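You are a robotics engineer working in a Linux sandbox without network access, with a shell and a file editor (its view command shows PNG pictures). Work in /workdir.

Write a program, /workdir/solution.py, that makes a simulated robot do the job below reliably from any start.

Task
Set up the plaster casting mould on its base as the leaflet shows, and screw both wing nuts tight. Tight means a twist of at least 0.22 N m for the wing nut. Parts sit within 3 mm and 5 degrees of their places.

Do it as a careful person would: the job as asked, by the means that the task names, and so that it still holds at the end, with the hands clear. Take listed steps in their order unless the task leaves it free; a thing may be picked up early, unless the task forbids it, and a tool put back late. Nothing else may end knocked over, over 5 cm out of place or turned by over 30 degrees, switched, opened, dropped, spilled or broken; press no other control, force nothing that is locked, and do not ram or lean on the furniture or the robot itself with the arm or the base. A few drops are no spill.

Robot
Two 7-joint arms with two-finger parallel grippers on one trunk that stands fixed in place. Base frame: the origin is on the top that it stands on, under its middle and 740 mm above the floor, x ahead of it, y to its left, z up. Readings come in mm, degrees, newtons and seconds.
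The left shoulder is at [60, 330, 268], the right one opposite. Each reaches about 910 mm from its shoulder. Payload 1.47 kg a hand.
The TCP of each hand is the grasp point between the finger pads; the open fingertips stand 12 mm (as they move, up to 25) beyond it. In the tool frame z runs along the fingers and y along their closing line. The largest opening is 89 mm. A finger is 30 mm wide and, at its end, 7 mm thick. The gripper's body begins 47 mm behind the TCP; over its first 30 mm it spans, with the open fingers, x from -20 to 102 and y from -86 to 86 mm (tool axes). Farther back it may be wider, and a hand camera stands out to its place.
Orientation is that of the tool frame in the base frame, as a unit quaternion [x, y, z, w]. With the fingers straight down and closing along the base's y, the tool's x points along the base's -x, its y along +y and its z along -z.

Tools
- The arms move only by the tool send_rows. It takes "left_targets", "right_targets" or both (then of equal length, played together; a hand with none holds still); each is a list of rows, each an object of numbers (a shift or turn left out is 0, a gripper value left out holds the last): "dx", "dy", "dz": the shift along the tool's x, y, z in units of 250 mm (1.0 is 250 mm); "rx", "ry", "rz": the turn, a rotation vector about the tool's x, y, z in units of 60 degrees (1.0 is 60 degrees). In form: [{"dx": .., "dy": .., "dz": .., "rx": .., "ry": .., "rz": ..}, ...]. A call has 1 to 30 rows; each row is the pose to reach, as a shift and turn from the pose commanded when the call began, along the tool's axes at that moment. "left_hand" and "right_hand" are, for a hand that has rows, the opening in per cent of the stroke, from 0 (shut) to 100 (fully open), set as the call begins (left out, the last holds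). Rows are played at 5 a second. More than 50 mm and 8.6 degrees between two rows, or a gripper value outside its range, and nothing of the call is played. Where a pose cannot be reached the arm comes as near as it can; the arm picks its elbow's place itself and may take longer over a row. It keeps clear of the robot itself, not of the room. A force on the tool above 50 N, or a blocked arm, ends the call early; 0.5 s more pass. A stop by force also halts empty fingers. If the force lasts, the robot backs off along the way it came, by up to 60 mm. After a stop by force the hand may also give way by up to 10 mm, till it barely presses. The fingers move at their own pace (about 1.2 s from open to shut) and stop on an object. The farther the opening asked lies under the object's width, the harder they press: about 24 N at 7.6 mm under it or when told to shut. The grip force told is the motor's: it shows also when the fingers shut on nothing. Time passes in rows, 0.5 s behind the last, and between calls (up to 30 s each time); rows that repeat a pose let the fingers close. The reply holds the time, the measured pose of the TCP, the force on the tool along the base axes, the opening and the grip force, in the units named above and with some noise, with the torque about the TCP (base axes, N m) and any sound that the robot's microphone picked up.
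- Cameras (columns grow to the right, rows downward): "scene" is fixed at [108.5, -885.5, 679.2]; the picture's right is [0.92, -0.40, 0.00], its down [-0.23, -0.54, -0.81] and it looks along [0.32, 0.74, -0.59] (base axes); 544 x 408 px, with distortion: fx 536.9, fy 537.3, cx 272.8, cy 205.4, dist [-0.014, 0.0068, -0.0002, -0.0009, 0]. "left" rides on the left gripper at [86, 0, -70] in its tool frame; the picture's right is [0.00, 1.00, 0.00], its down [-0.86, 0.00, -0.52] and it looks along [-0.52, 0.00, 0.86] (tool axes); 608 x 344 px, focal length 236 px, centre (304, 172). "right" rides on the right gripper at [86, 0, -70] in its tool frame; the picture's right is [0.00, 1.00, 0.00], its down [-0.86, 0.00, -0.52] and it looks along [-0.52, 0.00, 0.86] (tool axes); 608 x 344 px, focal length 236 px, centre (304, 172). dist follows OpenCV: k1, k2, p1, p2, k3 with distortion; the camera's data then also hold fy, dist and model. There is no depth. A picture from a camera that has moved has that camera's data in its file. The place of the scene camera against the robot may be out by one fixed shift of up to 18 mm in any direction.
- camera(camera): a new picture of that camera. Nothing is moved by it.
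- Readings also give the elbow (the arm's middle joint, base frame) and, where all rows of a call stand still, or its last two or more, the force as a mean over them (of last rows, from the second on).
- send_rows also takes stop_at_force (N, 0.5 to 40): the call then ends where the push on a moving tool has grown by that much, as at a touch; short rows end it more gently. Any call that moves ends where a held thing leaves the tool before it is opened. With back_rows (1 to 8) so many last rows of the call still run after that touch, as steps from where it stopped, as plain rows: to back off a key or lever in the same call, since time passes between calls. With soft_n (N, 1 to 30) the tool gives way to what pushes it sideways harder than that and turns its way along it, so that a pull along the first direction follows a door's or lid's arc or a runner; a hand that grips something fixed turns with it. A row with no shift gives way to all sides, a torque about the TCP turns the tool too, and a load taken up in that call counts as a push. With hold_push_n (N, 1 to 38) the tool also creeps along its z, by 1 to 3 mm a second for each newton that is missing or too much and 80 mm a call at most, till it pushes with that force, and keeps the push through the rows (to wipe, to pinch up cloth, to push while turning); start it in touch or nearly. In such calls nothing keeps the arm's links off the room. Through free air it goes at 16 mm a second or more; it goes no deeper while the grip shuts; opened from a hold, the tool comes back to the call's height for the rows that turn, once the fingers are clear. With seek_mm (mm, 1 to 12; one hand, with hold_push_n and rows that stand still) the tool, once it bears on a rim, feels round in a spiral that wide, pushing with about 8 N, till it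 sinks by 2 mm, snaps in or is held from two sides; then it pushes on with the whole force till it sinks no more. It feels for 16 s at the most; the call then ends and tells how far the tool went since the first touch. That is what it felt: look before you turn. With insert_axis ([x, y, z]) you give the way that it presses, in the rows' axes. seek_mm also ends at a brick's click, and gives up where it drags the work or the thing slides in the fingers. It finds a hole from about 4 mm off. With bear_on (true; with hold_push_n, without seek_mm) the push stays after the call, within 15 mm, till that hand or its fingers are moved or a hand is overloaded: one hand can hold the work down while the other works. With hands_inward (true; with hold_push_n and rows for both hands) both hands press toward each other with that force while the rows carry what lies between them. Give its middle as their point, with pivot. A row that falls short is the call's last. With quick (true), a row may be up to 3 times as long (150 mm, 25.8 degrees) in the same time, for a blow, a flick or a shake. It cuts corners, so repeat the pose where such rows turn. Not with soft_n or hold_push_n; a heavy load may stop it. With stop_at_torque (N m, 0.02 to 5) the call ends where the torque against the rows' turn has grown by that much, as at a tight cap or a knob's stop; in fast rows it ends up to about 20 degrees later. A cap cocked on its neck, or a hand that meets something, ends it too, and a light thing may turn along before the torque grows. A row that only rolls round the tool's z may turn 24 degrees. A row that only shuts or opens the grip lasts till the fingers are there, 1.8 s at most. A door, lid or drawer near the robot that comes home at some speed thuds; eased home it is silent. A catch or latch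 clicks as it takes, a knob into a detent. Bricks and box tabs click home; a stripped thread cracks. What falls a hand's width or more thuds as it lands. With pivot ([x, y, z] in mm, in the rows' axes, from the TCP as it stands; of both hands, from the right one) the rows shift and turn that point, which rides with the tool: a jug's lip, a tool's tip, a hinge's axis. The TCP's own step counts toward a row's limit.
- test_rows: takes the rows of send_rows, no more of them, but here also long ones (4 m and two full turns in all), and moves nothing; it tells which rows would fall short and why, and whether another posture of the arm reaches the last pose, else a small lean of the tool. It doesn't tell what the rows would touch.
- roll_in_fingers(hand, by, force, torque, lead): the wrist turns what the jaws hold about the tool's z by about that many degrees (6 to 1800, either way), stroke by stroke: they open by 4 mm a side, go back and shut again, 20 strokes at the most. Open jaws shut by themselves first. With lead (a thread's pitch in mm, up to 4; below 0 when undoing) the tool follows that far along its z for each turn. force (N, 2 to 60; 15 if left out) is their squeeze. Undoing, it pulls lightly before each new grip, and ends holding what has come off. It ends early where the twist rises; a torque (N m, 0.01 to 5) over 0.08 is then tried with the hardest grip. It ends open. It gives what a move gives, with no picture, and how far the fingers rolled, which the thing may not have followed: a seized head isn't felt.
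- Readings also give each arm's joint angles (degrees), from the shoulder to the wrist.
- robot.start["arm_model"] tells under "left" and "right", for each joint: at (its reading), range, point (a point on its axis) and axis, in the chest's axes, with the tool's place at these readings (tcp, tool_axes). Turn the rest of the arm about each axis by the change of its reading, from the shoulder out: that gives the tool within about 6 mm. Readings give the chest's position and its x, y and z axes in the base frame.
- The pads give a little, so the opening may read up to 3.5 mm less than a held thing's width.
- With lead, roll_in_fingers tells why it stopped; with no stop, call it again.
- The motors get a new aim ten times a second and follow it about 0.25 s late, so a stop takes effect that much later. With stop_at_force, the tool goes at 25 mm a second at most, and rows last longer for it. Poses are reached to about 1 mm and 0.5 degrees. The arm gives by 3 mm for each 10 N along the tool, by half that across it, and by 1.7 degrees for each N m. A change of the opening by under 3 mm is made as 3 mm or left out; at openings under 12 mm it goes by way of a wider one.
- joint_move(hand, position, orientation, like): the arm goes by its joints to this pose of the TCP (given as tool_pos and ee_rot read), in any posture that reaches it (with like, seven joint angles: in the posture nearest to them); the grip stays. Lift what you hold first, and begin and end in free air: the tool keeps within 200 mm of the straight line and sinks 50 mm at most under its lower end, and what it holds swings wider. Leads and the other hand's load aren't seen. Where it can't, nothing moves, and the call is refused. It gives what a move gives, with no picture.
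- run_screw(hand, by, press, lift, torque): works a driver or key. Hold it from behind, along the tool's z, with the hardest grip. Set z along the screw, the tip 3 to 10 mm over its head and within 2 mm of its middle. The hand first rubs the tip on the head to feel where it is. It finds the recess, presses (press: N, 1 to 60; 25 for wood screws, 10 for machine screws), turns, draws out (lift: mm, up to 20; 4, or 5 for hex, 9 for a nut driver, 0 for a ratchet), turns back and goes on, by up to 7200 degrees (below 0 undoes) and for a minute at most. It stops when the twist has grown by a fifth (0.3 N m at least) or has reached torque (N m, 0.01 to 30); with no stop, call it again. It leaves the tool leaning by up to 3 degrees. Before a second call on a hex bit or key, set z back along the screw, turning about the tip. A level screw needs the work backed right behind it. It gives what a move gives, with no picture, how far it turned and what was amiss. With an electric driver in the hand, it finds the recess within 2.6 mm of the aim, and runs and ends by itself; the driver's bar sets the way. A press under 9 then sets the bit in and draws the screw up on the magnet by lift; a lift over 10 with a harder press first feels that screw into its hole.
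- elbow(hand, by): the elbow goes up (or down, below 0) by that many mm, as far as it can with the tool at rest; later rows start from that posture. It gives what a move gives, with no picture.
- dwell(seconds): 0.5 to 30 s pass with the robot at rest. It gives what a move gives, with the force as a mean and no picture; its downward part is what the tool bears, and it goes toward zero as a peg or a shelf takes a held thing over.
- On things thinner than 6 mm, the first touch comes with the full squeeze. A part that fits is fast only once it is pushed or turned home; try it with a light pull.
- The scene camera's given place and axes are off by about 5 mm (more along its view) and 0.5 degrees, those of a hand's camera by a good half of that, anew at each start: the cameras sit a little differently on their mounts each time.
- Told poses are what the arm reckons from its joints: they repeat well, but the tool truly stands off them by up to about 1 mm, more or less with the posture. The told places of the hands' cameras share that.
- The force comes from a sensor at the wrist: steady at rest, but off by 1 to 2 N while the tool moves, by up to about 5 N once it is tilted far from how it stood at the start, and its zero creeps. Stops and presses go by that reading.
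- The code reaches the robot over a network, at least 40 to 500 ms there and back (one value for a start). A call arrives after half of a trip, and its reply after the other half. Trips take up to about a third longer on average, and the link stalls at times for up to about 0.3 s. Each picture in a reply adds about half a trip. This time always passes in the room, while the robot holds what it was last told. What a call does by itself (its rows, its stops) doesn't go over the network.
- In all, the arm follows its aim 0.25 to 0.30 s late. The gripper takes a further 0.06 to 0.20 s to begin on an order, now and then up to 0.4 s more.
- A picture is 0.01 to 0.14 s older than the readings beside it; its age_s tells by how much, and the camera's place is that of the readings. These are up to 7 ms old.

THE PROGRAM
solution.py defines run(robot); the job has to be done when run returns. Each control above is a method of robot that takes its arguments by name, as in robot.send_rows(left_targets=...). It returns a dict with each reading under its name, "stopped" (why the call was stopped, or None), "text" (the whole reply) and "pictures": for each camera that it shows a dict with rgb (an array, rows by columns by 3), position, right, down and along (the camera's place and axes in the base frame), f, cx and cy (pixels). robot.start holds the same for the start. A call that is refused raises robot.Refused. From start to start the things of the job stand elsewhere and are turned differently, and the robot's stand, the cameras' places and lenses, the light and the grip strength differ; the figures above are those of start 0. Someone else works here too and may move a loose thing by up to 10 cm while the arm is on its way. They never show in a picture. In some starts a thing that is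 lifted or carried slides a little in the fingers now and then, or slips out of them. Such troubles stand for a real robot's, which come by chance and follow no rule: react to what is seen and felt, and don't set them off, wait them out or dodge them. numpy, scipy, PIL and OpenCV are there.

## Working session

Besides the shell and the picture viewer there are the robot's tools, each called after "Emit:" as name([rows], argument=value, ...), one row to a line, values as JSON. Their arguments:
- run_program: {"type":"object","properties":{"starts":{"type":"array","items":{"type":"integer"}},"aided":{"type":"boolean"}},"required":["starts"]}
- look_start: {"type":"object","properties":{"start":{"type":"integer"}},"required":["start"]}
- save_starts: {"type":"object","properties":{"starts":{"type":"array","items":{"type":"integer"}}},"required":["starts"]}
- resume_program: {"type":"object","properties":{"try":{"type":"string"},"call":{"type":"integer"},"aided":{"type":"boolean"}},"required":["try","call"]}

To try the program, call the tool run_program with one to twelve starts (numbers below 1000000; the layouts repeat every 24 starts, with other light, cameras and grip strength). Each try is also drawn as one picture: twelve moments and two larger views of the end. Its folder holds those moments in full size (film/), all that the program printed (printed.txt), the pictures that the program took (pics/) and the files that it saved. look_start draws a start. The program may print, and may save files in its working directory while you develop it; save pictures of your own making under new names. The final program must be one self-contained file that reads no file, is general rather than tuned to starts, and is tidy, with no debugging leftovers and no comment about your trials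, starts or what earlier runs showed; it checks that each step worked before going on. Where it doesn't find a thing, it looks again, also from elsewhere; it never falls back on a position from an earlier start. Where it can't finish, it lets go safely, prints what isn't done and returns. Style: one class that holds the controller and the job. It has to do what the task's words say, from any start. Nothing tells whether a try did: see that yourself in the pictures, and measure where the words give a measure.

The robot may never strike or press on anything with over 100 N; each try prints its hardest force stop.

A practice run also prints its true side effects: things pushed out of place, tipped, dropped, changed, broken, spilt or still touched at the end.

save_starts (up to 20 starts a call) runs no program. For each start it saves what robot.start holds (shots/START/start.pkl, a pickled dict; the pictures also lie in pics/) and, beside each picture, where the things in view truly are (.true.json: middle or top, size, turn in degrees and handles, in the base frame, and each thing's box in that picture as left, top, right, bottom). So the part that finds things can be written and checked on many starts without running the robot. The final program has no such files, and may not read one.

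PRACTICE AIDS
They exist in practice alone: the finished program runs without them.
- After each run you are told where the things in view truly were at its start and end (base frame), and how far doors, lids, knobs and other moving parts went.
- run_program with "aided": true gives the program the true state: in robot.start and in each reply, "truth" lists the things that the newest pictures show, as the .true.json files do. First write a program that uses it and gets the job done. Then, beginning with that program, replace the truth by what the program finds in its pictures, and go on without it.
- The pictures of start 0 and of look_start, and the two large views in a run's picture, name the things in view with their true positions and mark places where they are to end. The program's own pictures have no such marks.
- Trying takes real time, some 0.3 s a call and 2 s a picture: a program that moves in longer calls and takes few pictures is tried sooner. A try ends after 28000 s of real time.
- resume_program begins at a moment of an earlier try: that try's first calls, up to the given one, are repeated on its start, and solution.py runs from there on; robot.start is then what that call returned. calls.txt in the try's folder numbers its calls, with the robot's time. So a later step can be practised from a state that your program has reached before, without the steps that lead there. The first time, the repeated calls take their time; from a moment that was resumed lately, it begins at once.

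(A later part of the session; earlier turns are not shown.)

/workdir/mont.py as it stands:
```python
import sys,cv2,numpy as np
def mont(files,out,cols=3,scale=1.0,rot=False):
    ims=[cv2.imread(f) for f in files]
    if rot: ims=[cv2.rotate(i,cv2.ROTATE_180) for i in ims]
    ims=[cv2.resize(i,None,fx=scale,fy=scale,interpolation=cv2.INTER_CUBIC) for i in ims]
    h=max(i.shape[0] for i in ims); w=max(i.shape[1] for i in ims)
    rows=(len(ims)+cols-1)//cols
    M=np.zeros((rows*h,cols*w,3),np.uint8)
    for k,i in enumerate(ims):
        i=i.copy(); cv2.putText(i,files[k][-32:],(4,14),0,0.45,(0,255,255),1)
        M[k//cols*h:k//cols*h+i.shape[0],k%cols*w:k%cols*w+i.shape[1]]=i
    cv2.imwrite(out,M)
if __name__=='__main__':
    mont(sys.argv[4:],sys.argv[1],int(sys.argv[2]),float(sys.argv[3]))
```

```bash
cd /workdir; sed -n 1200,1797p solution.py | head -330
```

```text
                          if part.kind in (LONG, END) and part.pose is not None]

    def spot(self, part):
        part.pose = None
        pose, score = self.find(part, self.overview, WORK_AREA)
        part.pose = pose if score > part.kind.sure else None

    # ------------------------------------------------------------ planning

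    def ease(self, hand, tools, gaps, without, sweep=0):
        """For each tool pose: the posture above it, the best of its gaps, and a cost that is infinite if it is out."""
        tools = np.array(tools)
        stages = [tools @ turn(Z, degrees) for degrees in range(sweep, -1, -40)]
        angles, costs = postures(self.arms[hand], *stages, np.array([self.overhead(hand, tool) for tool in tools]))
        others, best_gaps = self.obstacles(without), [choice[-1] for choice in gaps]
        points, _, overheads = chain(self.arms[hand], angles)
        wrists = points[:, 4] + (tools - overheads)[:, :3, 3]
        for number in np.flatnonzero(np.isfinite(costs)):
            room = min(clearance(FOREARM, shift(*wrists[number]), others),
                       *(clearance(hand_shape(gaps[number][-1]), stage[number], self.body[hand]) for stage in stages))
            costs[number] += 3 - room / 10 if room > 0 else np.inf
            tightness = []
            for rank, gap in enumerate(gaps[number]):
                room = clearance(hand_shape(gap), tools[number], others + self.body[hand], 12)
                tightness.append(rank + 24 / (room + 2) if room > 0.5 and off_bench(tools[number], gap) else np.inf)
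                if room >= 8:
                    break
            best_gaps[number] = gaps[number][np.argmin(tightness)]
            costs[number] += min(tightness)
        return angles, best_gaps, costs

    def takes(self, part, sources, grips):
        """All ways to take the part up from one of the source poses, the easiest first."""
        found = []
        for hand in HANDS:
            ways = [Record(part=part, hand=hand, grip=grip, source=number, name=(hand, grip.name, *source[:2, 3] // 50))
                    for number, source in enumerate(sources) for grip in grips if off_bench(source @ grip.pose, grip.width + 7)]
            ways = [way for way in ways if self.tried[way.name] < 5]
            eased = self.ease(hand, [sources[way.source] @ way.grip.pose for way in ways],
                              [[way.grip.width + more for more in (22, 13, 7)] for way in ways], part) if ways else ()
            for way, way.angles, way.gap, cost in zip(ways, *eased):
                way.cost = cost + way.grip.cost + (hand in self.parked) + 3 * self.tried[way.name] + 2 * self.tried[hand]
            found += ways
        return sorted((way for way in found if np.isfinite(way.cost)), key=lambda way: way.cost)

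    def put_costs(self, part, hand, grip, goals, sweep=0):
        tools = [shift(z=part.kind.slack) @ goal @ grip.pose for goal in goals]
        return self.ease(hand, tools, [[grip.width + 4]] * len(goals), part, sweep)[2]

    def ways(self, part, sources, goals, grips, sweep=0, margin=0.0):
        """The ways to carry the part from a source pose to a goal pose that are within the margin of the easiest."""
        grips = [grip for grip in grips if off_bench(shift(z=part.kind.slack) @ goals[0] @ grip.pose, grip.width + 4)]
        found, put_costs = [], {}
        for way in self.takes(part, sources, grips):
            if found and way.cost + 2 > found[0].cost + margin:
                break
            key = way.hand, id(way.grip)
            if key not in put_costs:
                put_costs[key] = self.put_costs(part, way.hand, way.grip, goals, sweep).min()
            if np.isfinite(put_costs[key]):
                way.cost += put_costs[key]
                found = sorted([*found, way], key=lambda way: way.cost)
        return [way for way in found if way.cost <= found[0].cost + margin]

    def free_spots(self, part, count=8):
        """Upright poses for the part on the bare bench, clear of all things and within reach of both hands if possible."""
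        shape, corner, size = part.kind.shape, np.array([60, -500]), np.array([240, 440])
        bare = np.uint8(plan_map(self.overview, "bench", 0, corner, size) > 0.7)
        room = cv2.distanceTransform(np.pad(cv2.medianBlur(bare, 5), 1), cv2.DIST_L2, 5)[1:-1, 1:-1] * MAP_CELL
        places = grid(*map(np.arange, room.shape))[:, ::-1] * MAP_CELL + corner
        merit = np.where(room.ravel() > 25, np.minimum(room.ravel(), shape.radius + 40) - length(places - (330, 0)) / 12, -np.inf)
        spots = []
        while len(spots) < 8 * count and np.isfinite(merit.max()):
            place = places[merit.argmax()]
            merit[length(places - place) < 45] = -np.inf
            for yaw in range(0, 360, 45):
                spot = shift(*place) @ turn(Z, yaw)
                cells = (carry(spot, shape.points)[None, :, :2] - corner) / MAP_CELL
                if sample(room, cells).min() > 12 and clearance(shape, spot, self.obstacles(part)) > 15:
                    spots.append(spot)
        return spots

    def meetings(self, way, lays):
        """The ways for the other hand to take the part over in mid-air and lay it upright, the easiest first."""
        part, giver, taker = way.part, way.hand, other_than(way.hand)
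        grips = [grip for grip in part.kind.grips
                 if clearance(hand_shape(grip.width + 22), grip.pose, [(hand_shape(way.grip.width + 16), way.grip.pose)]) > 12]
        side, found = Y if giver == "left" else -Y, []
        for grip in sorted(grips, key=lambda grip: grip.cost)[:6]:
            poses = [shift(*lays[0][:2, 3], TRAVEL_HEIGHT + 20) @ nudge(np.r_[0, 0, 0, vector]) @ shift(*-part.kind.shape.middle)
                     for vector in Rotation.random(400, 0).as_rotvec(degrees=True)]
            poses = [pose for pose in poses if min(-(pose @ way.grip.pose)[:3, 2] @ side, (pose @ grip.pose)[:3, 2] @ side) > 0.3]
            if poses:
                angles, _, costs = zip(*(
                    self.ease(hand, np.array(poses) @ hold.pose @ back, [[hold.width + 22]] * len(poses), part)
                    for hand, hold in ((giver, way.grip), (taker, grip)) for back in (np.eye(4), BACKED_OFF)))
                puts = self.put_costs(part, taker, grip, lays)
                costs = sum(costs) + grip.cost + puts.min()
                found += [Record(pose=pose, grip=grip, giving=giving, taking=taking, lay=lays[puts.argmin()], cost=cost)
                          for pose, giving, taking, cost in zip(poses, angles[0], angles[-1], costs) if np.isfinite(cost)]
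        return sorted(found, key=lambda meeting: meeting.cost)

    # ------------------------------------------------------------ taking and putting

    def reach_for(self, way):
        """Shuts the fingers on the part that way, unless it turns out to be elsewhere; tells whether it did."""
        hand, part, grip = way.hand, way.part, way.grip

        def target(height=None):
            tool = unrolled(part.kind, part.pose) @ grip.pose
            back = Z - tool[2, 1] * tool[:3, 1]
            return tool if height is None else shift(*back * (height - tool[2, 3]) / back[2]) @ tool

        self.tried[way.name] += 0.3
        self.rise(hand)
        self.set_gap(hand, way.gap)
        views, planned = [], target()
        hover = max(carry(part.pose, part.kind.shape.corners)[:, 2].max() + 45, planned[2, 3] + 20)
        if not (self.travel(hand, self.overhead(hand, planned), way.angles) and self.reaches(hand, target(hover), planned)):
            self.tried[way.name] += 3
            return False
        for height in (TRAVEL_HEIGHT, hover):
            if views:
                self.approach(hand, target(height))
            views.append(self.picture(hand))
            self.follow(part, views)
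            if apart(FINGER_ENDS, target(), planned) > 15:
                return False
        self.tried[way.name] += 1
        self.approach(hand, target(self.aim[hand][2, 3]))
        if self.feel(hand, target(), 3.0, 5.0) < 2.0:
            self.set_gap(hand, 0)
            if grip_holds(grip, self.gap(hand)):
                return True
            self.set_gap(hand, way.gap)
        self.lose(part)
        raise RuntimeError(f"the grip on the {part.kind.name} failed")

    def take(self, way):
        if self.reach_for(way):
            source = unrolled(way.part.kind, way.part.pose)
            slid = (inverse(self.tool(way.hand)) @ source @ way.grip.pose)[:3, 3] * (1, 0, 1)
            self.load = Record(hand=way.hand, part=way.part, grip=way.grip, source=source,
                               held=shift(*slid) @ inverse(way.grip.pose))
            self.rise(way.hand)
        return self.load is not None

    def check_load(self):
        load = self.load
        if load and not grip_holds(load.grip, self.gap(load.hand)):
            self.reading = self.robot.dwell(seconds=1.5)
            if self.gap(load.hand) > EMPTY_GAP:
                load.grip = Record(pose=load.grip.pose, width=self.gap(load.hand) + 1, least=EMPTY_GAP)
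                raise RuntimeError(f"the {load.part.kind.name} has twisted in the fingers")
            self.load = None
            self.lose(load.part, self.tool(load.hand) @ load.held)
            raise RuntimeError(f"the {load.part.kind.name} slipped out of the fingers")

    def look_at_load(self):
        """Takes a picture and finds in it how the load now sits between the fingers."""
        load = self.load
        view = self.picture(load.hand)
        load.part.pose = locate_held(view, load.part.kind, view.tool @ load.held, load.grip.width)
        view.slid = apart(FINGER_ENDS, view.tool, load.part.pose @ inverse(load.held)) > 6
        load.held = inverse(view.tool) @ load.part.pose
        view.blockers.append((load.part.kind.shape, load.part.pose))
        return view

    def carry_to(self, goals, sweep=0):
        """Brings the load over the goal that is easiest to reach; tells which that is."""
        load = self.load
        tools = [shift(z=load.part.kind.slack) @ goal @ inverse(load.held) for goal in goals]
        angles, _, costs = self.ease(load.hand, tools, [[load.grip.width + 4]] * len(goals), load.part, sweep)
        for best in np.argsort(costs)[:np.isfinite(costs).sum()]:
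            tool = tools[best]
            if self.travel(load.hand, self.overhead(load.hand, tool), angles[best]) and self.reaches(load.hand, tool):
                return best
        raise RuntimeError(f"the {load.part.kind.name} can't be brought to its place")

    def let_go(self, load):
        """Opens the fingers as far as there is room for them, up to a little more than is needed."""
        self.load = None
        roomy = clearance(hand_shape(load.grip.width + 14), self.tool(load.hand), self.obstacles(load.part)) > 1
        self.set_gap(load.hand, load.grip.width + (14 if roomy else 5))

    def lay(self, pose, tool):
        """Lowers the hand toward the tool pose till the load rests, in about that pose, and lets go of it."""
        load, self.load = self.load, None
        self.feel(load.hand, shift(z=-4) @ tool, 1.5, 3.0)
        self.let_go(load)
        load.part.pose = pose
        self.rise(load.hand)

    def set_down(self, goals):
        """Puts the load down in one of the goal poses; chooses anew if it slides in the fingers."""
        load = self.load
        for _ in range(4):
            goal = goals[self.carry_to(goals)]
            for height in (60, 25):
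                if self.look_at_load().slid:
                    break
                self.approach(load.hand, shift(z=height) @ goal @ inverse(load.held))
            else:
                return self.lay(goal, goal @ inverse(load.held))
        raise RuntimeError(f"the {load.part.kind.name} keeps sliding in the fingers")

    def put_back(self):
        """Takes the load back the way it came, however it now sits in the fingers."""
        hand, tool = self.load.hand, self.load.source @ self.load.grip.pose
        overhead = self.overhead(hand, tool)
        if not self.travel(hand, overhead, postures(self.arms[hand], tool[None], overhead[None])[0][0]):
            tool = raised(self.aim[hand], tool[2, 3])
        for height in (80, 25):
            self.feel(hand, shift(z=height) @ tool)
        self.lay(self.load.source, tool)

    def hand_over(self, meetings):
        """Passes the load to the other hand."""
        load, giver, taker = self.load, self.load.hand, other_than(self.load.hand)
        for meeting in meetings[:5]:
            grip = meeting.grip
            if not self.travel(giver, meeting.pose @ inverse(load.held), meeting.giving):
                continue
            self.set_gap(taker, grip.width + 22)
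            if not self.swing(taker, meeting.pose @ grip.pose @ BACKED_OFF, meeting.taking):
                continue
            self.look_at_load()
            for back in (35, 0):
                self.approach(taker, load.part.pose @ grip.pose @ shift(z=-back))
            self.set_gap(taker, 0)
            if grip_holds(grip, self.gap(taker)):
                self.load = Record(hand=taker, part=load.part, grip=grip, source=meeting.lay, held=inverse(grip.pose))
                self.withdraw(giver, load.grip.width + 16)
                return
            self.withdraw(taker, grip.width + 22)
        raise RuntimeError(f"the {load.part.kind.name} can't be passed to the other hand")

    def withdraw(self, hand, gap):
        self.set_gap(hand, gap)
        self.move(hand, self.aim[hand] @ BACKED_OFF)
        self.park(hand)

    def dislodge(self, part, spots):
        """Pinches a nut in a nook wherever the fingers find room, lets it down on a free spot and sees how it lies there."""
        source = unrolled(part.kind, part.pose)
        rest = shift(*-source[:2, 3], -carry(part.pose, part.kind.shape.corners)[:, 2].min()) @ source
        goals = [spot @ rest for spot in spots]
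        grips = pinches(part.pose, source, heading(self.base.pose)) if part.kind is WING_NUT else []
        ways = self.ways(part, [source], goals, grips)
        if not ways:
            self.lose(part)
            raise RuntimeError(f"no grip on the {part.kind.name} is within reach")
        if self.take(ways[0]):
            self.load.source = goals[self.put_costs(part, ways[0].hand, ways[0].grip, goals).argmin()]
            self.put_back()
            self.lose(part)
            self.search(part)

    def relay(self, part, goals=(), sweep=0):
        """Lays the part upright on a free spot, where a grip is to be had that brings it to its goals.

        A lying nut is let go leaning, so that it tips onto its hub; other parts are turned over between the hands."""
        kind, source, spots = part.kind, unrolled(part.kind, part.pose), self.free_spots(part)
        self.tried[id(part)] += 1
        later = [(other.kind.shape, other.pose) for other in self.parts
                 if other.seat is not None and other.kind.stage > kind.stage]
        if clearance(kind.shape, shift(z=12) @ source, later) < -2:
            raise RuntimeError(f"the {kind.name} is out of its place, and other parts hold it down")
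        if goals and spots:
            onward = self.ways(part, spots, goals, [grip for grip in kind.grips if grip.cost < 4], sweep, 6)
            spots = [spots[number] for number in sorted({way.source for way in onward})] or spots
        if not spots:
            raise RuntimeError(f"there is no room for the {kind.name}")
        grips = odd_grips(kind, source) + (kind.grips if source[2, 2] > 0.7 else [])
        rests = ((NUT_LEANING, 0), (NUT_LYING, 14)) if lying_nut(kind, source) else ((np.eye(4), 0),)
        plans = [(way.cost + detour, way, rest) for rest, detour in rests
                 for way in self.ways(part, [source], [spot @ rest for spot in spots], grips)[:1]]
        cost, way, rest = min(plans, key=lambda plan: plan[0], default=(np.inf, None, np.eye(4)))
        meetings = []
        if cost > 22 and kind is not WING_NUT:
            for giving in self.takes(part, [source], grips)[:12]:
                meetings = self.meetings(giving, spots)
                if meetings:
                    way = giving
                    break
        if way is None:
            self.dislodge(part, spots)
        elif self.take(way):
            if meetings:
                self.hand_over(meetings)
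            self.set_down([spot @ rest for spot in spots])
            if rest is NUT_LEANING:
                part.pose = part.pose @ inverse(rest) @ shift(y=6)

    def fetch(self, kind, seat, sweep=0):
        """Takes up a loose part of that kind, with a grip that can bring it to the seat."""
        loose = [part for part in self.parts if part.kind is kind and part.seat is None]
        if all(part.pose is None for part in loose):
            self.search(loose[0])
        loose = [part for part in loose if part.pose is not None]
        for _ in range(16):
            goals = variants(kind, self.base.pose @ seat)
            ways = [way for part in loose if part.pose[2, 2] > 0.7
                    for way in self.ways(part, [part.pose], goals, kind.grips, sweep)]
            if not ways:
                self.relay(min(loose, key=lambda part: self.tried[id(part)]), goals, sweep)
            elif self.take(min(ways, key=lambda way: way.cost)):
                return
        raise RuntimeError(f"no grip brings the {kind.name} to its place")

    def press_home(self, above, wide):
        """Lowers the load to above(0), keeping wide at first; tells how far above its seat it ends."""
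        hand, kind = self.load.hand, self.load.part.kind

        def short():
            return self.tool(hand)[2, 3] - above(0)[2, 3]

        def push():
            self.feel(hand, shift(z=-short() - 4) @ self.aim[hand], 2.0, 12.0)

        if not wide or self.feel(hand, above(8, wide), 2.0, 5.0) < 2:
            if wide:
                self.move(hand, above(8))
            self.feel(hand, above(-1.5), 2.0, 5.0)
        down = (-self.aim[hand][2, :3]).tolist()
        if kind.bored:
            for seeking in ({}, {"seek_mm": 4.0}):
                if short() > kind.entry - 5:
                    self.play(hand, [np.zeros(6)] * 4, hold_push_n=5.0, insert_axis=down, **seeking)
            if kind.slack < short() < kind.entry - 5:
```

```bash
cd /workdir; sed -n 1530,1797p solution.py; sed -n 750,886p solution.py
```

```text
                push()
        elif kind.shape is not MOULD and short() < kind.entry - 8:
            push()
            if short() > 1:
                wiggle = np.c_[WIGGLE @ self.base.pose[:3, :3].T @ self.aim[hand][:3, :3], 0 * WIGGLE]
                self.play(hand, wiggle, hold_push_n=4.0, insert_axis=down)
                push()
        return short()

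    def insert(self, seat, sweep=0):
        """Lowers the load into its seat on the base, feeling around where it doesn't go in at once; tells its seat."""
        load, kind = self.load, self.load.part.kind
        outward, slack = unit(seat[:3, 3] * (1, 1, 0)), kind.slack

        def above(height, out=0.0, peck=(0, 0)):
            return self.base.pose @ shift(*np.r_[peck, height] + out * outward) @ seat @ inverse(load.held)

        def watch():
            views[1:] = [self.look_at_load()]
            before = self.base.pose
            self.follow(self.base, views)
            return apart(BASE, self.base.pose, before) < 12 and not views[-1].slid

        for _ in range(4):
            seat, views = variants(kind, seat)[self.carry_to(variants(kind, self.base.pose @ seat), sweep)], []
            if not watch():
                continue
            self.approach(load.hand, above(kind.hover))
            for peck in kind.pecks:
                if not watch():
                    break
                self.approach(load.hand, above(kind.entry + 3, kind.wide, peck))
                short = self.press_home(partial(above, peck=peck), kind.wide * outward.any())
                if short <= slack:
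                    if kind.shape is MOULD:
                        self.move(load.hand, shift(*1.5 * self.base.pose[:3, :3] @ outward) @ self.aim[load.hand])
                    return seat
                if kind is LONG and short < 8:
                    slack = min(slack + 1.5, 7)  # it may have slid in the fingers unseen, and be home already
                self.move(load.hand, shift(z=kind.hover - short) @ self.aim[load.hand])
                views.clear()
                if kind.shape is MOULD and 2.5 < short - kind.entry < 9:
                    # It met the pegs too early, so it hangs lower in the fingers than it seemed to.
                    load.held = shift(*(kind.entry - short) * self.aim[load.hand][2, :3]) @ load.held
                    break
            else:
                break
        raise RuntimeError(f"the {kind.name} doesn't go into its place")

    def stand_back(self, hand):
        """Draws the hand up from the base and sees where that now is; gives the views."""
        self.move(hand, shift(z=55) @ self.aim[hand])
        views = [self.picture(hand)]
        self.follow(self.base, views)
        return views

    def confirm(self, hand, part, seat):
        """Makes sure that the part just let go is in its seat."""
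        part.pose = self.base.pose @ seat
        kind, views = part.kind, self.stand_back(hand)
        wanted, free = self.base.pose @ seat, 0.1 if kind.bored else 1.0
        ranges = span(6, 1) * free, span(3, 1) * free, np.arange(0, 9, 2), [0], [0], [0]
        pose, sharp = locate(views, kind, wanted, level_frame(kind, wanted), ranges, (3 * free, 3 * free, 2, 0.5, 1, 1),
                             self.obstacles(part))
        off = carry(pose, kind.shape.corners) - carry(wanted, kind.shape.corners)
        if sharp < 0.2 or length(off * (0.5, 0.5, 1)).max() > (4.5 if kind in (LONG, END) else 3.5):
            self.lose(part, wanted)
            raise RuntimeError(f"the {kind.name} doesn't seem to sit in its place")
        part.seat, part.pose = seat, wanted

    def place(self, kind, seat):
        self.fetch(kind, seat)
        load = self.load
        seat = self.insert(seat)
        self.let_go(load)
        self.confirm(load.hand, load.part, seat)

    # ------------------------------------------------------------ the wing nuts

    def twist(self, hand):
        """The torque that the hand feels about the upright, as a mean of several readings."""
        readings = []
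        for seconds in (1.0, 0.5, 0.5, 0.5):
            self.reading = self.robot.dwell(seconds=seconds)
            readings.append(self.reading[hand + "_wrist_torque"][2])
        return np.mean(readings)

    def roll(self, hand, degrees, pace=22.5, sink=0.0, **options):
        count = int(np.ceil(abs(degrees) / pace))
        return self.play(hand, np.linspace(0, [0, 0, sink, 0, 0, degrees], count + 1)[1:], **options)

    def roll_back(self, hand, goal):
        """Opens the fingers past the wings and goes half a turn back, to the goal."""
        self.set_gap(hand, PAST_WINGS)
        way = step_of(inverse(self.aim[hand]) @ goal)
        way[3:] = 0, 0, wrap(heading(self.aim[hand]) - heading(goal) + 180) - 180
        self.play(hand, np.linspace(0, way, 10)[1:])
        if length((self.aim[hand] - self.tool(hand))[:3, 3]) > 1:
            self.aim[hand] = self.tool(hand)
        self.move(hand, goal)

    def run_down(self, hand, start):
        """Turns the nut on in strokes of half a turn, and by small steps once it resists.

        Gives its highest twist if it got tight after enough turns to have come down onto its clamp, and else None."""
        strokes, wary, twists, progress = 0, 0, [0.0, 0.0], [-np.inf] * 5
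        idle = self.reading[hand + "_wrist_torque"][2]
        for _ in range(90):
            turned = wrap(heading(start) - heading(self.tool(hand)) - 90) + 90
            if turned > 175:
                strokes, turned = strokes + 1, turned - 180
                self.tried["half turns"] += 1
                self.roll_back(hand, shift(z=max(2.5 - strokes * PITCH / 2, 0)) @ start @ turn(Z, turned))
                idle = self.reading[hand + "_wrist_torque"][2]
                self.set_gap(hand, 0)
            progress.append(180 * strokes + turned)
            if not 12 < self.gap(hand) < 24 or strokes > 30 or progress[-1] < progress[-6] + 3:
                break
            if wary:
                twists.append(self.twist(hand) - idle)
                if twists[-1] > TIGHT_ONCE or np.mean(twists[-3:]) > TIGHT_THRICE:
                    return max(twists) if self.tried["half turns"] * PITCH / 2 > 0.7 * (THREAD_TOP - CLAMP_TOP) else None
                wary -= twists[-1] < 0.1
                self.roll(hand, np.clip((TIGHT_ONCE - twists[-1]) * 40, 3, 8), 4)
            elif strokes in (0, 1, 16, 17):
                wary = 7 * (not self.roll(hand, 180 - turned, 12, hold_push_n=4.0, stop_at_torque=0.12))
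            else:
                wary = 7 * (not self.roll(hand, 180 - turned, sink=PITCH / 2, stop_at_torque=0.12))
        return None

    def regrip(self, nut):
        """Grips a nut that is on its stud already, with room to turn it; tells with which hand."""
        for way in self.takes(nut, [nut.pose], WING_NUT.grips):
            angles, _, costs = self.ease(way.hand, [nut.pose @ way.grip.pose], [[way.gap]], nut, SWEEP)
            way.angles = angles[0]
            if np.isfinite(costs[0]) and self.reach_for(way):
                return way.hand
        raise RuntimeError("the wing nut on the stud is out of reach")

    def check_upright(self):
        """Puts back a nut that shows on its side in the fingers; only twice, for the picture may mislead."""
        load, view = self.load, self.picture(self.load.hand)
        if self.tried["askew"] < 2 and held_on_its_side(view, load.part.kind, view.tool @ load.held, load.grip.width):
            self.tried["askew"] += 1
            self.put_back()
            self.lose(load.part)
            raise RuntimeError("the wing nut is askew in the fingers")

    def screw(self, kind, seat):
        nut = self.loose_at(kind, seat)
        if nut:
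            hand = self.regrip(nut)
        else:
            self.fetch(kind, seat, SWEEP)
            hand, nut = self.load.hand, self.load.part
            self.check_upright()
            self.insert(seat, SWEEP)
            nut.pose, self.load = self.tool(hand) @ self.load.held, None
            self.update(self.base, shift(*(nut.pose - self.base.pose @ seat)[:2, 3]) @ self.base.pose)
        stud = shift(*nut.pose[:2, 3], CLAMP_TOP)
        start = stud @ shift(z=2.5) @ turn(Z, heading(self.aim[hand]) + 180) @ kind.grips[0].pose
        if length(self.aim[hand][:2, 2]) > 0.04:
            self.set_gap(hand, 26)
            self.move(hand, shift(z=3) @ start)
            self.set_gap(hand, 0)
        twist = self.run_down(hand, start)
        self.set_gap(hand, PAST_WINGS)
        if twist is None:
            self.lose(nut, stud)
            raise RuntimeError("the wing nut doesn't get tight")
        print(f"A wing nut is tight, at {twist:.2f} N m.")
        nut.seat = raised(seat, CLAMP_TOP) @ turn(Z, heading(self.tool(hand)) + WING_LAG - heading(self.base.pose))
        self.stand_back(hand)

    # ------------------------------------------------------------ the job

    def leaflet_steps(self):
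        """What goes where on the base, in the leaflet's order."""
        near = -np.sign(self.base.pose[0, 1])
        ends = [turn(Z, yaw) for yaw in (0, 180)]
        return [(self.place, BLUE, shift(0, -PEG_Y * near, BASE_TOP)), (self.place, PINK, shift(0, PEG_Y * near, BASE_TOP)),
                *[(self.place, LONG, shift(0, y, GROOVE_FLOOR)) for y in (0, GROOVE_Y, -GROOVE_Y)],
                *[(self.place, END, end @ shift(-NOTCH_X, 0, BASE_TOP) @ turn(Z, 90)) for end in ends],
                *[(self.place, BLOCK, end @ shift(-STUD_X, 0, BASE_TOP)) for end in ends],
                *[(self.screw, WING_NUT, end @ shift(-STUD_X, 0, THREAD_TOP)) for end in ends]]

    def undone(self):
        return [(action, kind, seat) for action, kind, seat in self.steps if not any(
            part.kind is kind and part.seat is not None and length((part.seat - seat)[:2, 3]) < 5 for part in self.parts)]

    def loose_at(self, kind, seat):
        """The part of that kind, if any, that has got to the seat without being counted as set there."""
        wanted = self.base.pose @ seat
        for part in self.parts:
            if part.kind is kind and part.seat is None and part.pose is not None:
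                if kind is WING_NUT and part.pose[2, 2] > 0.9 and length((part.pose - wanted)[:3, 3] * (1, 1, 0.3)) < 4:
                    return part
                if apart(kind.shape, nearest_variant(kind, part.pose, wanted), wanted) < 3:
                    return part
        return None

    def tidy_up(self):
        """Empties the hands, finds what is lost, and counts as set what turns out to be in its seat."""
        for hand in HANDS:
            self.rise(hand)
        if self.load:
            self.put_back()
            if self.base.pose is not None:
                self.inspect(self.look_around(self.base.pose[:3, 3]))
        for part in [self.base, *self.parts]:
            if part.lost is not None:
                views = self.search(part)
                if self.near_base(part.pose[:3, 3]) and not self.inspect(views):
                    raise RuntimeError("a part has been knocked out of its place")
        for _, kind, seat in self.undone():
            part = self.loose_at(kind, seat)
            if part and kind is not WING_NUT:
                part.seat = nearest_variant(kind, seat, inverse(self.base.pose) @ part.pose)
        self.clear_base()

    def clear_base(self):
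        """Takes off the base what has no place where it lies and, until a nut is on, what belongs to later steps."""
        undone = self.undone()
        started = [self.loose_at(kind, seat) for _, kind, seat in undone]
        if undone and not any(started) and sum(kind is WING_NUT for _, kind, _ in undone) == WING_NUT.count:
            for part in self.parts:
                if part.kind.stage > undone[0][1].stage:
                    part.seat = None
        loose = [part for part in self.parts if part.seat is None and part.pose is not None and id(part) not in map(id, started)]
        for part in sorted(loose, key=lambda part: -carry(part.pose, part.kind.shape.middle)[2]):
            while clearance(WORK_SPACE, self.base.pose, [(part.kind.shape, part.pose)]) < 0 and self.tried[id(part)] < 8:
                self.relay(part)

    def work_on(self):
        """Does the steps that are left, in their order, and looks the whole over."""
        if not self.steps:
            self.take_stock()
            self.steps = self.leaflet_steps()
        self.tidy_up()
        for action, kind, seat in self.undone():
            action(kind, seat)
            self.tried.clear()
        if not self.inspect(self.look_around(self.base.pose[:3, 3])):
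            raise RuntimeError("a part is out of its place")

    def leave(self):
        """Puts back what a hand still holds, and takes both hands clear."""
        for _ in range(3):
            with suppress(RuntimeError):
                if self.load:
                    self.put_back()
        for hand in HANDS:
            self.park(hand)

    def do_job(self):
        for _ in range(MOST_SETBACKS):
            try:
                self.work_on()
                break
            except (RuntimeError, ValueError, self.robot.Refused) as setback:
                print("Setback:", setback)
        self.leave()
        missing = [kind.name for _, kind, _ in self.undone()] if self.steps else ["all parts"]
        print("Not set or not tight: " + ", ".join(missing) if missing else "The mould is set up and both wing nuts are tight.")


def run(robot):
    MouldSetter(robot).do_job()
        angles = solved
    best = total.reshape(-1, len(POSTURE_SEEDS)).argmin(1) + np.arange(0, len(total), len(POSTURE_SEEDS))
    return angles[best], total[best]


# ---------------------------------------------------------------- how each kind of part is gripped and where it goes

def grips_across(width, tips, offsets, tilts=(0, 20, -20, 35, -35), frame=np.eye(4), cost=0.0, least=None):
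    """Grips from above that close along the frame's y, with the fingertips down to that height in it.

    A hand that leans far has its camera on the upper side. Across a nut the fingers may sink in between the wings."""
    least = least or (width - 5 if width > 20 else width / 2)
    return [Record(pose=frame @ shift(x, 0, tips + 16 * abs(np.sin(np.radians(tilt)))) @ turn(Y, tilt) @ turn(Z, flip)
                   @ DOWN @ shift(z=-fingertip(width)), width=width, least=least, cost=cost + abs(x) / 8 + abs(tilt) / 5,
                   name=(*frame[:3, 3].round(), width, x, tilt, flip))
            for x in offsets for tilt in tilts for flip in (0, 180) if tilt * (90 - flip) >= -30 * 90]


def odd_grips(kind, pose):
    """Grips for a part however it lies: across each of its holds that is not too steep, from above or aslant.

    Each comes with a spare that keeps a little higher or, on a nut, reaches less far beyond it."""
    grips, spare = [], (0, 6, 7) if kind.shape is NUT else (3.5, 12, 7)
    for spot, axis, width, depth in kind.holds:
        closing, frame = pose[:3, :3] @ axis, shift(*carry(pose, spot))
        if abs(closing[2]) < 0.75:
            up = unit(Z - closing[2] * closing)
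            frame[:3, :3] = np.c_[np.cross(closing, up), closing, up]
            for (higher, beyond, cost), tilt in product([(0, 12, 0), spare], range(-60, 61, 15)):
                tips = higher - min(depth, frame[2, 3] - 0.3)
                grips += grips_across(width, tips, [-np.clip(tilt / 2, -beyond, beyond)], [tilt], inverse(pose) @ frame, cost)
    return grips


def pinches(pose, source, yaw):
    """Grips on a nut in the pose, given against source, that close from any side and let it turn between the fingers."""
    grips = []
    for more in range(0, 180, 15):
        corners = carry(turn(Z, -yaw - more) @ pose, NUT.corners)
        low, high = corners.min(0), corners.max(0)
        frame = inverse(source) @ turn(Z, yaw + more) @ shift(*(low + high)[:2] / 2, low[2])
        for tips in (1.5, 7):
            grips += grips_across(round(high[1] - low[1]), tips, span(14, 7), span(40, 20), frame, tips / 2, EMPTY_GAP)
    return grips


def pecks(reach_x, reach_y, step):
    """Offsets in the base's axes at which to try a seat, the likeliest first."""
    offsets = grid(span(reach_x, step), span(reach_y, step))
    sizes = length(offsets / np.add((reach_x, reach_y), 0.01))
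    return offsets[np.argsort(sizes)][:(sizes < 1.02).sum()]


def make_kind(name, shape, colour, sure, stage, count=1, **more):
    """sure: the least match that counts as seeing it; stage: its step in the leaflet;
    holds: place, closing line, width and depth of its odd grips; bored: whether it goes over a stud;
    wide: how far outward it keeps on the way down; and as heights above its seat: hover, where it is looked at,
    entry, where it can first touch, and slack, where it may be let go."""
    usual = dict(rests=[np.eye(4)], top_colour=colour, turns=(0, 180), hover=32.0, slack=2.0, wide=0.0, bored=False)
    return Record(name=name, shape=shape, colour=colour, sure=sure, stage=stage, count=count, **{**usual, **more})


def board(height, places):
    return dict(rests=[shift(z=RACK_FLOOR)], top_colour="varnish", holds=[
        ((side * x, 0, height / 2), *hold) for x in places for side in (1, -1) for hold in ((Z, height, 4), (Y, 9, -4))])


NUT_LEANING, NUT_LYING, NUT_ON_WINGS = (shift(z=z) @ turn(X, tilt) for z, tilt in ((4, 30), (8, 90), (12, 121)))
SILICONE = dict(grips=grips_across(47, 2, [0, 25, -25]) + grips_across(47, 8, [0, 25, -25], cost=2.0),
                holds=[((x, 0, 9.5), *hold) for x in (0, 45, -45) for hold in ((Y, 47, 7), (Z, 18, -6))],
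                entry=7.0, slack=5.1, pecks=pecks(5.4, 3.6, 1.8))
BORED = dict(bored=True, pecks=pecks(2.5, 2.5, 2.5))

FOOT = make_kind("base", BASE, "wood", 0.66, 1)
PINK = make_kind("pink mould", MOULD, "pink", 0.72, 2, **SILICONE)
BLUE = make_kind("blue mould", MOULD, "blue", 0.72, 2, **SILICONE)
LONG = make_kind("long board", LONG_BOARD, "brown", 0.6, 3, 3, grips=grips_across(9, 29, [0, 25, -25, 45, -45], (0, 20, -20)),
                 hover=36.0, entry=24.0, wide=2.5, pecks=pecks(0, 3.2, 0.8), **board(49, (15, 48, 80)))
END = make_kind("end board", END_BOARD, "brown", 0.6, 4, 2, grips=grips_across(9, 24, [0, 29, -29], (0, 20, -20)),
                hover=76.0, entry=44.0, slack=8.0, wide=1.0, pecks=pecks(0, 6.6, 2.2), **board(44, (20, 42, 68)))
BLOCK = make_kind("clamp", CLAMP, "yellow", 0.6, 5, 2, grips=grips_across(24, 34, [6]), hover=82.0, entry=70.0, turns=(0,),
                  holds=[((6, 0, 44), Y, 24, 10), ((0, 0, 12), Y, 24, 10), ((16, 0, 49), X, 60, 10), ((0, 0, 12), X, 28, 10)],
                  **BORED)
WING_NUT = make_kind("wing nut", NUT, "steel", 0.66, 6, 2, grips=grips_across(16, 2, [0], [0]), entry=10.0, slack=4.0,
                     turns=range(0, 360, 30), rests=[NUT_LYING, NUT_ON_WINGS, np.eye(4)],
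                     holds=[((0, 0, 16), X, 36, 8), ((0, 0, 10), Z, 19, 8)], **BORED)
KINDS = (PINK, BLUE, LONG, END, BLOCK, WING_NUT)

THREAD_TOP, PITCH, SWEEP, PAST_WINGS, WING_LAG = 78.0, 1.0, 200, 46, 21
TIGHT_ONCE, TIGHT_THRICE = 0.35, 0.27  # N m, well above the 0.22 asked for because the readings are noisy
WIGGLE = np.array([(3.5 * np.sin(angle), np.sin(2 * angle), 0) for angle in [*np.linspace(0, 2 * np.pi, 17)[1:], 0, 0]])
WORK_AREA = ((-20, -680), (620, 400))
TRAVEL_HEIGHT, BACKED_OFF = 210.0, shift(z=-130)
PARKING = {"left": shift(300, 400, 330) @ turn(Z, 180) @ DOWN, "right": shift(285, -720, 330) @ turn(Z, 120) @ DOWN}
SURVEY = {"left": ((440, 140, 180), (200, 170, 90), (280, -80, 220)),
          "right": ((240, -200, 150), (440, -250, 180), (330, -440, 110))}
MOST_SETBACKS = 30


def raised(pose, height=TRAVEL_HEIGHT):
    return shift(z=height - pose[2, 3]) @ pose


def around(pose, reach):
    return np.clip([pose[:2, 3] - reach, pose[:2, 3] + reach], *WORK_AREA)


def apart(shape, one, other):
    """How far the shape's corners move between the two poses."""
    return length(carry(one, shape.corners) - carry(other, shape.corners)).max()


def variants(kind, pose):
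    return [pose @ turn(Z, degrees) for degrees in kind.turns]


def nearest_variant(kind, pose, other):
    return min([pose @ turn(Z, yaw) for yaw in kind.turns if yaw % 180 == 0], key=partial(apart, kind.shape, other))


def off_bench(tool, gap):
    return carry(tool, hand_shape(gap).corners)[:, 2].min() > -2 and tool[2, 2] < 0.2


def grip_holds(grip, gap):
    """Whether the fingers stand as they would on the part."""
    return grip.least < gap < grip.width + 4.5


def rows_for(hand, steps):
    return {hand + "_targets": [dict(zip(("dx", "dy", "dz", "rx", "ry", "rz"), (step / np.repeat([250, 60], 3)).tolist()))
                                for step in steps]}


def other_than(hand):
    return HANDS[hand == "left"]
```

```bash
cd /workdir; awk '{print $1,$2,$4}' runs/074_start566/calls.txt | sed -n 380,760p | tr '\n' ';' | cut -c1-9000; ls runs/074_start566/pics/*.png | xargs -n1 basename | tr '\n' ' '
```

```text
380 854.2 dwell;381 855.4 dwell;382 856.5 dwell;383 857.7 dwell;384 858.8 send_rows;385 860.5 dwell;386 861.7 dwell;387 862.9 dwell;388 864.0 dwell;389 865.2 send_rows;390 866.9 dwell;391 868.0 dwell;392 869.2 dwell;393 870.4 dwell;394 871.3 send_rows;395 873.0 dwell;396 874.1 dwell;397 875.3 dwell;398 876.4 dwell;399 877.4 send_rows;400 879.1 dwell;401 880.2 dwell;402 881.4 dwell;403 882.6 dwell;404 884.1 send_rows;405 885.3 send_rows;406 885.4 camera;407 890.9 send_rows;408 892.4 send_rows;409 895.5 joint_move;410 895.7 test_rows;411 899.4 joint_move;412 899.5 test_rows;413 903.5 send_rows;414 907.1 joint_move;415 907.3 test_rows;416 910.8 joint_move;417 910.9 test_rows;418 915.0 send_rows;419 918.8 joint_move;420 918.9 test_rows;421 922.5 joint_move;422 922.7 test_rows;423 926.5 send_rows;424 933.4 joint_move;425 933.6 test_rows;426 939.9 joint_move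;427 940.1 test_rows;428 943.2 joint_move;429 943.4 test_rows;430 949.5 joint_move;431 949.6 test_rows;432 961.3 send_rows;433 965.2 joint_move;434 965.4 test_rows;435 965.6 camera;436 974.4 send_rows;437 974.5 camera;438 977.3 send_rows;439 980.2 send_rows;440 982.0 send_rows;441 983.7 send_rows;442 984.8 send_rows;443 986.5 send_rows;444 990.6 joint_move;445 992.3 send_rows;446 992.5 camera;447 996.1 joint_move;448 996.3 camera;449 998.1 joint_move;450 998.2 camera;451 999.9 joint_move;452 1000.1 camera;453 1020.4 send_rows;454 1025.0 joint_move;455 1025.1 test_rows;456 1028.6 joint_move;457 1028.7 test_rows;458 1041.4 send_rows;459 1045.2 joint_move;460 1045.4 test_rows;461 1045.6 camera;462 1054.4 send_rows;463 1054.6 camera;464 1057.5 send_rows;465 1061.8 send_rows;466 1063.9 send_rows;467 1065.6 send_rows;468 1066.7 send_rows;469 1068.5 send_rows;470 1071.3 joint_move;471 1072.9 send_rows;472 1073.0 camera;473 1076.4 joint_move;474 1076.5 camera;475 1078.2 joint_move;476 1078.4 camera;477 1080.2 joint_move;478 1080.4 camera;479 1106.3 send_rows;480 1107.9 joint_move;481 1108.1 test_rows;482 1108.2 camera;483 1116.8 send_rows;484 1117.0 camera;485 1119.8 send_rows;486 1122.8 send_rows;487 1124.5 send_rows;488 1126.2 send_rows;489 1127.4 send_rows;490 1129.1 send_rows;491 1131.4 joint_move;492 1133.1 send_rows;493 1133.3 camera;494 1135.1 joint_move;495 1135.3 camera;496 1137.2 joint_move;497 1137.3 camera;498 1151.8 send_rows;499 1153.5 joint_move;500 1153.7 test_rows;501 1156.4 joint_move;502 1156.5 test_rows;503 1167.1 send_rows;504 1168.4 joint_move;505 1168.6 test_rows;506 1168.8 camera;507 1177.6 send_rows;508 1177.8 camera;509 1180.5 send_rows;510 1184.9 send_rows;511 1186.7 send_rows;512 1188.4 send_rows;513 1189.5 send_rows;514 1191.2 send_rows;515 1194.3 joint_move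;516 1195.8 send_rows;517 1196.0 camera;518 1197.5 joint_move;519 1197.7 camera;520 1199.5 joint_move;521 1199.6 camera;522 1201.2 joint_move;523 1201.3 camera;524 1220.0 send_rows;525 1224.5 joint_move;526 1224.6 test_rows;527 1227.3 joint_move;528 1227.5 test_rows;529 1230.1 joint_move;530 1230.3 test_rows;531 1233.2 joint_move;532 1233.4 test_rows;533 1244.1 send_rows;534 1247.9 joint_move;535 1248.1 test_rows;536 1248.3 camera;537 1257.1 send_rows;538 1257.3 camera;539 1259.9 send_rows;540 1264.2 send_rows;541 1265.9 send_rows;542 1267.6 send_rows;543 1268.8 send_rows;544 1270.5 send_rows;545 1270.9 test_rows;546 1272.8 joint_move;547 1274.8 joint_move;548 1276.3 send_rows;549 1276.5 camera;550 1278.2 joint_move;551 1278.3 camera;552 1280.2 joint_move;553 1280.4 camera;554 1299.9 send_rows;555 1301.7 joint_move;556 1301.8 test_rows;557 1302.0 camera;558 1311.5 send_rows;559 1311.7 camera;560 1313.9 send_rows;561 1316.8 send_rows;562 1318.6 send_rows;563 1319.8 send_rows;564 1321.9 dwell;565 1323.0 send_rows;566 1324.4 send_rows;567 1327.1 joint_move;568 1329.2 send_rows;569 1329.4 camera;570 1331.2 joint_move;571 1331.4 camera;572 1333.1 joint_move;573 1333.2 camera;574 1354.2 send_rows;575 1356.2 joint_move;576 1356.4 test_rows;577 1356.6 camera;578 1366.8 send_rows;579 1367.0 camera;580 1369.7 send_rows;581 1372.7 send_rows;582 1374.4 send_rows;583 1375.3 send_rows;584 1377.2 send_rows;585 1380.2 joint_move;586 1384.9 send_rows;587 1387.9 send_rows;588 1391.2 send_rows;589 1392.8 send_rows;590 1394.7 send_rows;591 1397.9 joint_move;592 1401.7 joint_move;593 1401.9 camera;594 1407.3 joint_move;595 1407.5 camera;596 1410.1 joint_move;597 1410.3 camera;598 1416.3 joint_move;599 1416.5 camera;600 1418.8 joint_move;601 1419.0 camera;602 1421.1 joint_move;603 1421.3 camera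;604 1448.0 send_rows;605 1450.2 joint_move;606 1450.4 test_rows;607 1450.5 camera;608 1459.1 send_rows;609 1459.2 camera;610 1462.1 send_rows;611 1465.4 send_rows;612 1467.1 send_rows;613 1469.2 send_rows;614 1475.2 joint_move;615 1475.3 test_rows;616 1475.5 camera;617 1481.5 send_rows;618 1481.7 camera;619 1484.1 send_rows;620 1488.7 send_rows;621 1490.0 send_rows;622 1492.2 send_rows;623 1493.7 send_rows;624 1496.6 joint_move;625 1496.8 test_rows;626 1496.9 camera;627 1503.0 joint_move;628 1503.2 test_rows;629 1503.4 camera;630 1511.5 send_rows;631 1511.7 camera;632 1514.2 send_rows;633 1517.5 send_rows;634 1519.0 send_rows;635 1521.1 send_rows;636 1521.3 camera;637 1524.1 joint_move;638 1524.3 test_rows;639 1524.5 camera;640 1530.8 send_rows;641 1531.0 camera;642 1534.3 send_rows;643 1536.4 send_rows;644 1537.9 send_rows;645 1541.6 send_rows;646 1543.5 send_rows;647 1546.2 send_rows;648 1547.1 send_rows;649 1549.1 send_rows;650 1550.7 dwell;651 1551.9 dwell;652 1553.1 dwell;653 1554.2 dwell;654 1555.4 send_rows;655 1557.0 dwell;656 1558.2 dwell;657 1559.4 dwell;658 1560.6 dwell;659 1561.7 send_rows;660 1563.4 dwell;661 1564.5 dwell;662 1565.7 dwell;663 1566.9 dwell;664 1568.0 send_rows;665 1569.7 dwell;666 1570.8 dwell;667 1572.0 dwell;668 1573.2 dwell;669 1574.3 send_rows;670 1576.0 dwell;671 1577.2 dwell;672 1578.4 dwell;673 1579.5 dwell;674 1580.7 send_rows;675 1582.3 dwell;676 1583.5 dwell;677 1584.7 dwell;678 1585.9 dwell;679 1587.0 send_rows;680 1588.7 dwell;681 1589.8 dwell;682 1591.0 dwell;683 1592.2 dwell;684 1593.3 send_rows;685 1596.2 send_rows;686 1597.8 send_rows;687 1600.3 send_rows;688 1601.2 send_rows;689 1603.0 send_rows;690 1605.3 send_rows;691 1606.8 send_rows;692 1609.3 send_rows;693 1610.3 send_rows;694 1612.3 send_rows;695 1614.6 send_rows;696 1616.1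 send_rows;697 1618.6 send_rows;698 1619.5 send_rows;699 1621.3 send_rows;700 1625.0 send_rows;701 1626.5 send_rows;702 1629.1 send_rows;703 1630.1 send_rows;704 1631.8 send_rows;705 1634.5 send_rows;706 1636.1 send_rows;707 1638.8 send_rows;708 1639.7 send_rows;709 1641.6 send_rows;710 1644.3 send_rows;711 1645.9 send_rows;712 1648.4 send_rows;713 1649.3 send_rows;714 1651.1 send_rows;715 1654.3 send_rows;716 1655.8 send_rows;717 1658.3 send_rows;718 1659.3 send_rows;719 1661.0 send_rows;720 1663.3 send_rows;721 1664.8 send_rows;722 1667.5 send_rows;723 1668.5 send_rows;724 1670.2 send_rows;725 1672.5 send_rows;726 1674.1 send_rows;727 1676.7 send_rows;728 1677.6 send_rows;729 1679.1 send_rows;730 1681.5 send_rows;731 1683.0 send_rows;732 1685.5 send_rows;733 1686.4 send_rows;734 1688.0 send_rows;735 1690.3 send_rows;736 1691.8 send_rows;737 1694.3 send_rows;738 1695.3 send_rows;739 1697.0 send_rows;740 1698.5 send_rows;741 1700.2 dwell;742 1701.4 dwell;743 1702.6 dwell;744 1703.9 dwell;745 1705.0 send_rows;746 1706.7 dwell;747 1707.9 dwell;748 1709.0 dwell;749 1710.2 dwell;750 1711.3 send_rows;751 1713.0 dwell;752 1714.2 dwell;753 1715.4 dwell;754 1716.5 dwell;755 1717.7 send_rows;756 1719.3 dwell;757 1720.5 dwell;758 1721.7 dwell;759 1722.8 dwell;760 1724.0 send_rows;
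000_left.png 000_right.png 000_scene.png 004_left.png 006_left.png 009_left.png 013_right.png 015_right.png 017_right.png 021_right.png 024_right.png 028_right.png 033_left.png 037_left.png 041_left.png 048_left.png 051_left.png 059_left.png 062_left.png 069_left.png 075_left.png 078_left.png 086_left.png 089_left.png 095_left.png 102_right.png 105_right.png 113_right.png 115_right.png 122_right.png 128_right.png 130_right.png 138_right.png 140_right.png 149_right.png 155_right.png 157_right.png 165_right.png 167_right.png 176_right.png 181_right.png 184_right.png 191_right.png 194_right.png 200_right.png 206_right.png 208_right.png 215_right.png 218_right.png 224_right.png 230_right.png 232_right.png 239_right.png 242_right.png 247_right.png 252_right.png 255_right.png 262_right.png 264_right.png 270_right.png 278_right.png 281_right.png 288_right.png 296_left.png 298_left.png 300_left.png 302_left.png 304_left.png 306_left.png 315_right.png 317_right.png 325_right.png 327_right.png 335_right.png 338_right.png 341_right.png 346_right.png 349_right.png 351_right.png 452_right.png 483_right.png 485_right.png 494_right.png 496_right.png 498_right.png 500_right.png 510_right.png 512_right.png 521_right.png 524_right.png 526_right.png 528_right.png 532_right.png 534_right.png 544_right.png 546_right.png 548_right.png 557_right.png 559_right.png 569_right.png 571_right.png 573_right.png 575_right.png 588_right.png 590_right.png 604_right.png 606_right.png 608_right.png 612_right.png 614_right.png 625_right.png 627_right.png 629_right.png 633_right.png 635_right.png 650_left.png 652_left.png 654_left.png 656_left.png 658_left.png 660_left.png 664_left.png 666_left.png 674_left.png 676_left.png 684_left.png 687_left.png 689_left.png 694_left.png 697_left.png 699_left.png 838_left.png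 843_right.png 845_right.png 847_right.png 849_right.png 851_right.png 853_right.png 
```

```bash
cd /workdir; P=runs/074_start566/pics; python mont.py /tmp/a.png 3 0.9 $P/483_right.png $P/485_right.png $P/496_right.png $P/512_right.png $P/524_right.png $P/534_right.png $P/559_right.png $P/590_right.png $P/614_right.png $P/627_right.png $P/635_right.png $P/666_left.png; awk '{print $1,$2,$4}' runs/074_start566/calls.txt | sed -n 230,275p | tr '\n' ';'
```

```text
230 521.4 send_rows;231 522.8 send_rows;232 524.1 send_rows;233 524.2 camera;234 530.5 send_rows;235 531.6 send_rows;236 534.7 joint_move;237 534.9 test_rows;238 539.3 send_rows;239 542.7 joint_move;240 542.9 test_rows;241 543.1 camera;242 550.9 send_rows;243 551.1 camera;244 553.3 send_rows;245 556.7 send_rows;246 558.4 send_rows;247 560.5 send_rows;248 564.2 joint_move;249 564.4 test_rows;250 564.6 camera;251 570.4 send_rows;252 572.6 dwell;253 574.4 send_rows;254 578.1 joint_move;255 581.1 joint_move;256 582.8 send_rows;257 583.0 camera;258 586.7 joint_move;259 586.8 camera;260 588.9 joint_move;261 589.1 camera;262 591.2 joint_move;263 591.4 camera;264 593.8 joint_move;265 594.0 camera;266 600.0 joint_move;267 600.2 camera;268 626.9 send_rows;269 629.9 joint_move;270 633.7 joint_move;271 633.9 test_rows;272 638.2 send_rows;273 640.0 joint_move;274 640.2 test_rows;275 640.3 camera;
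```

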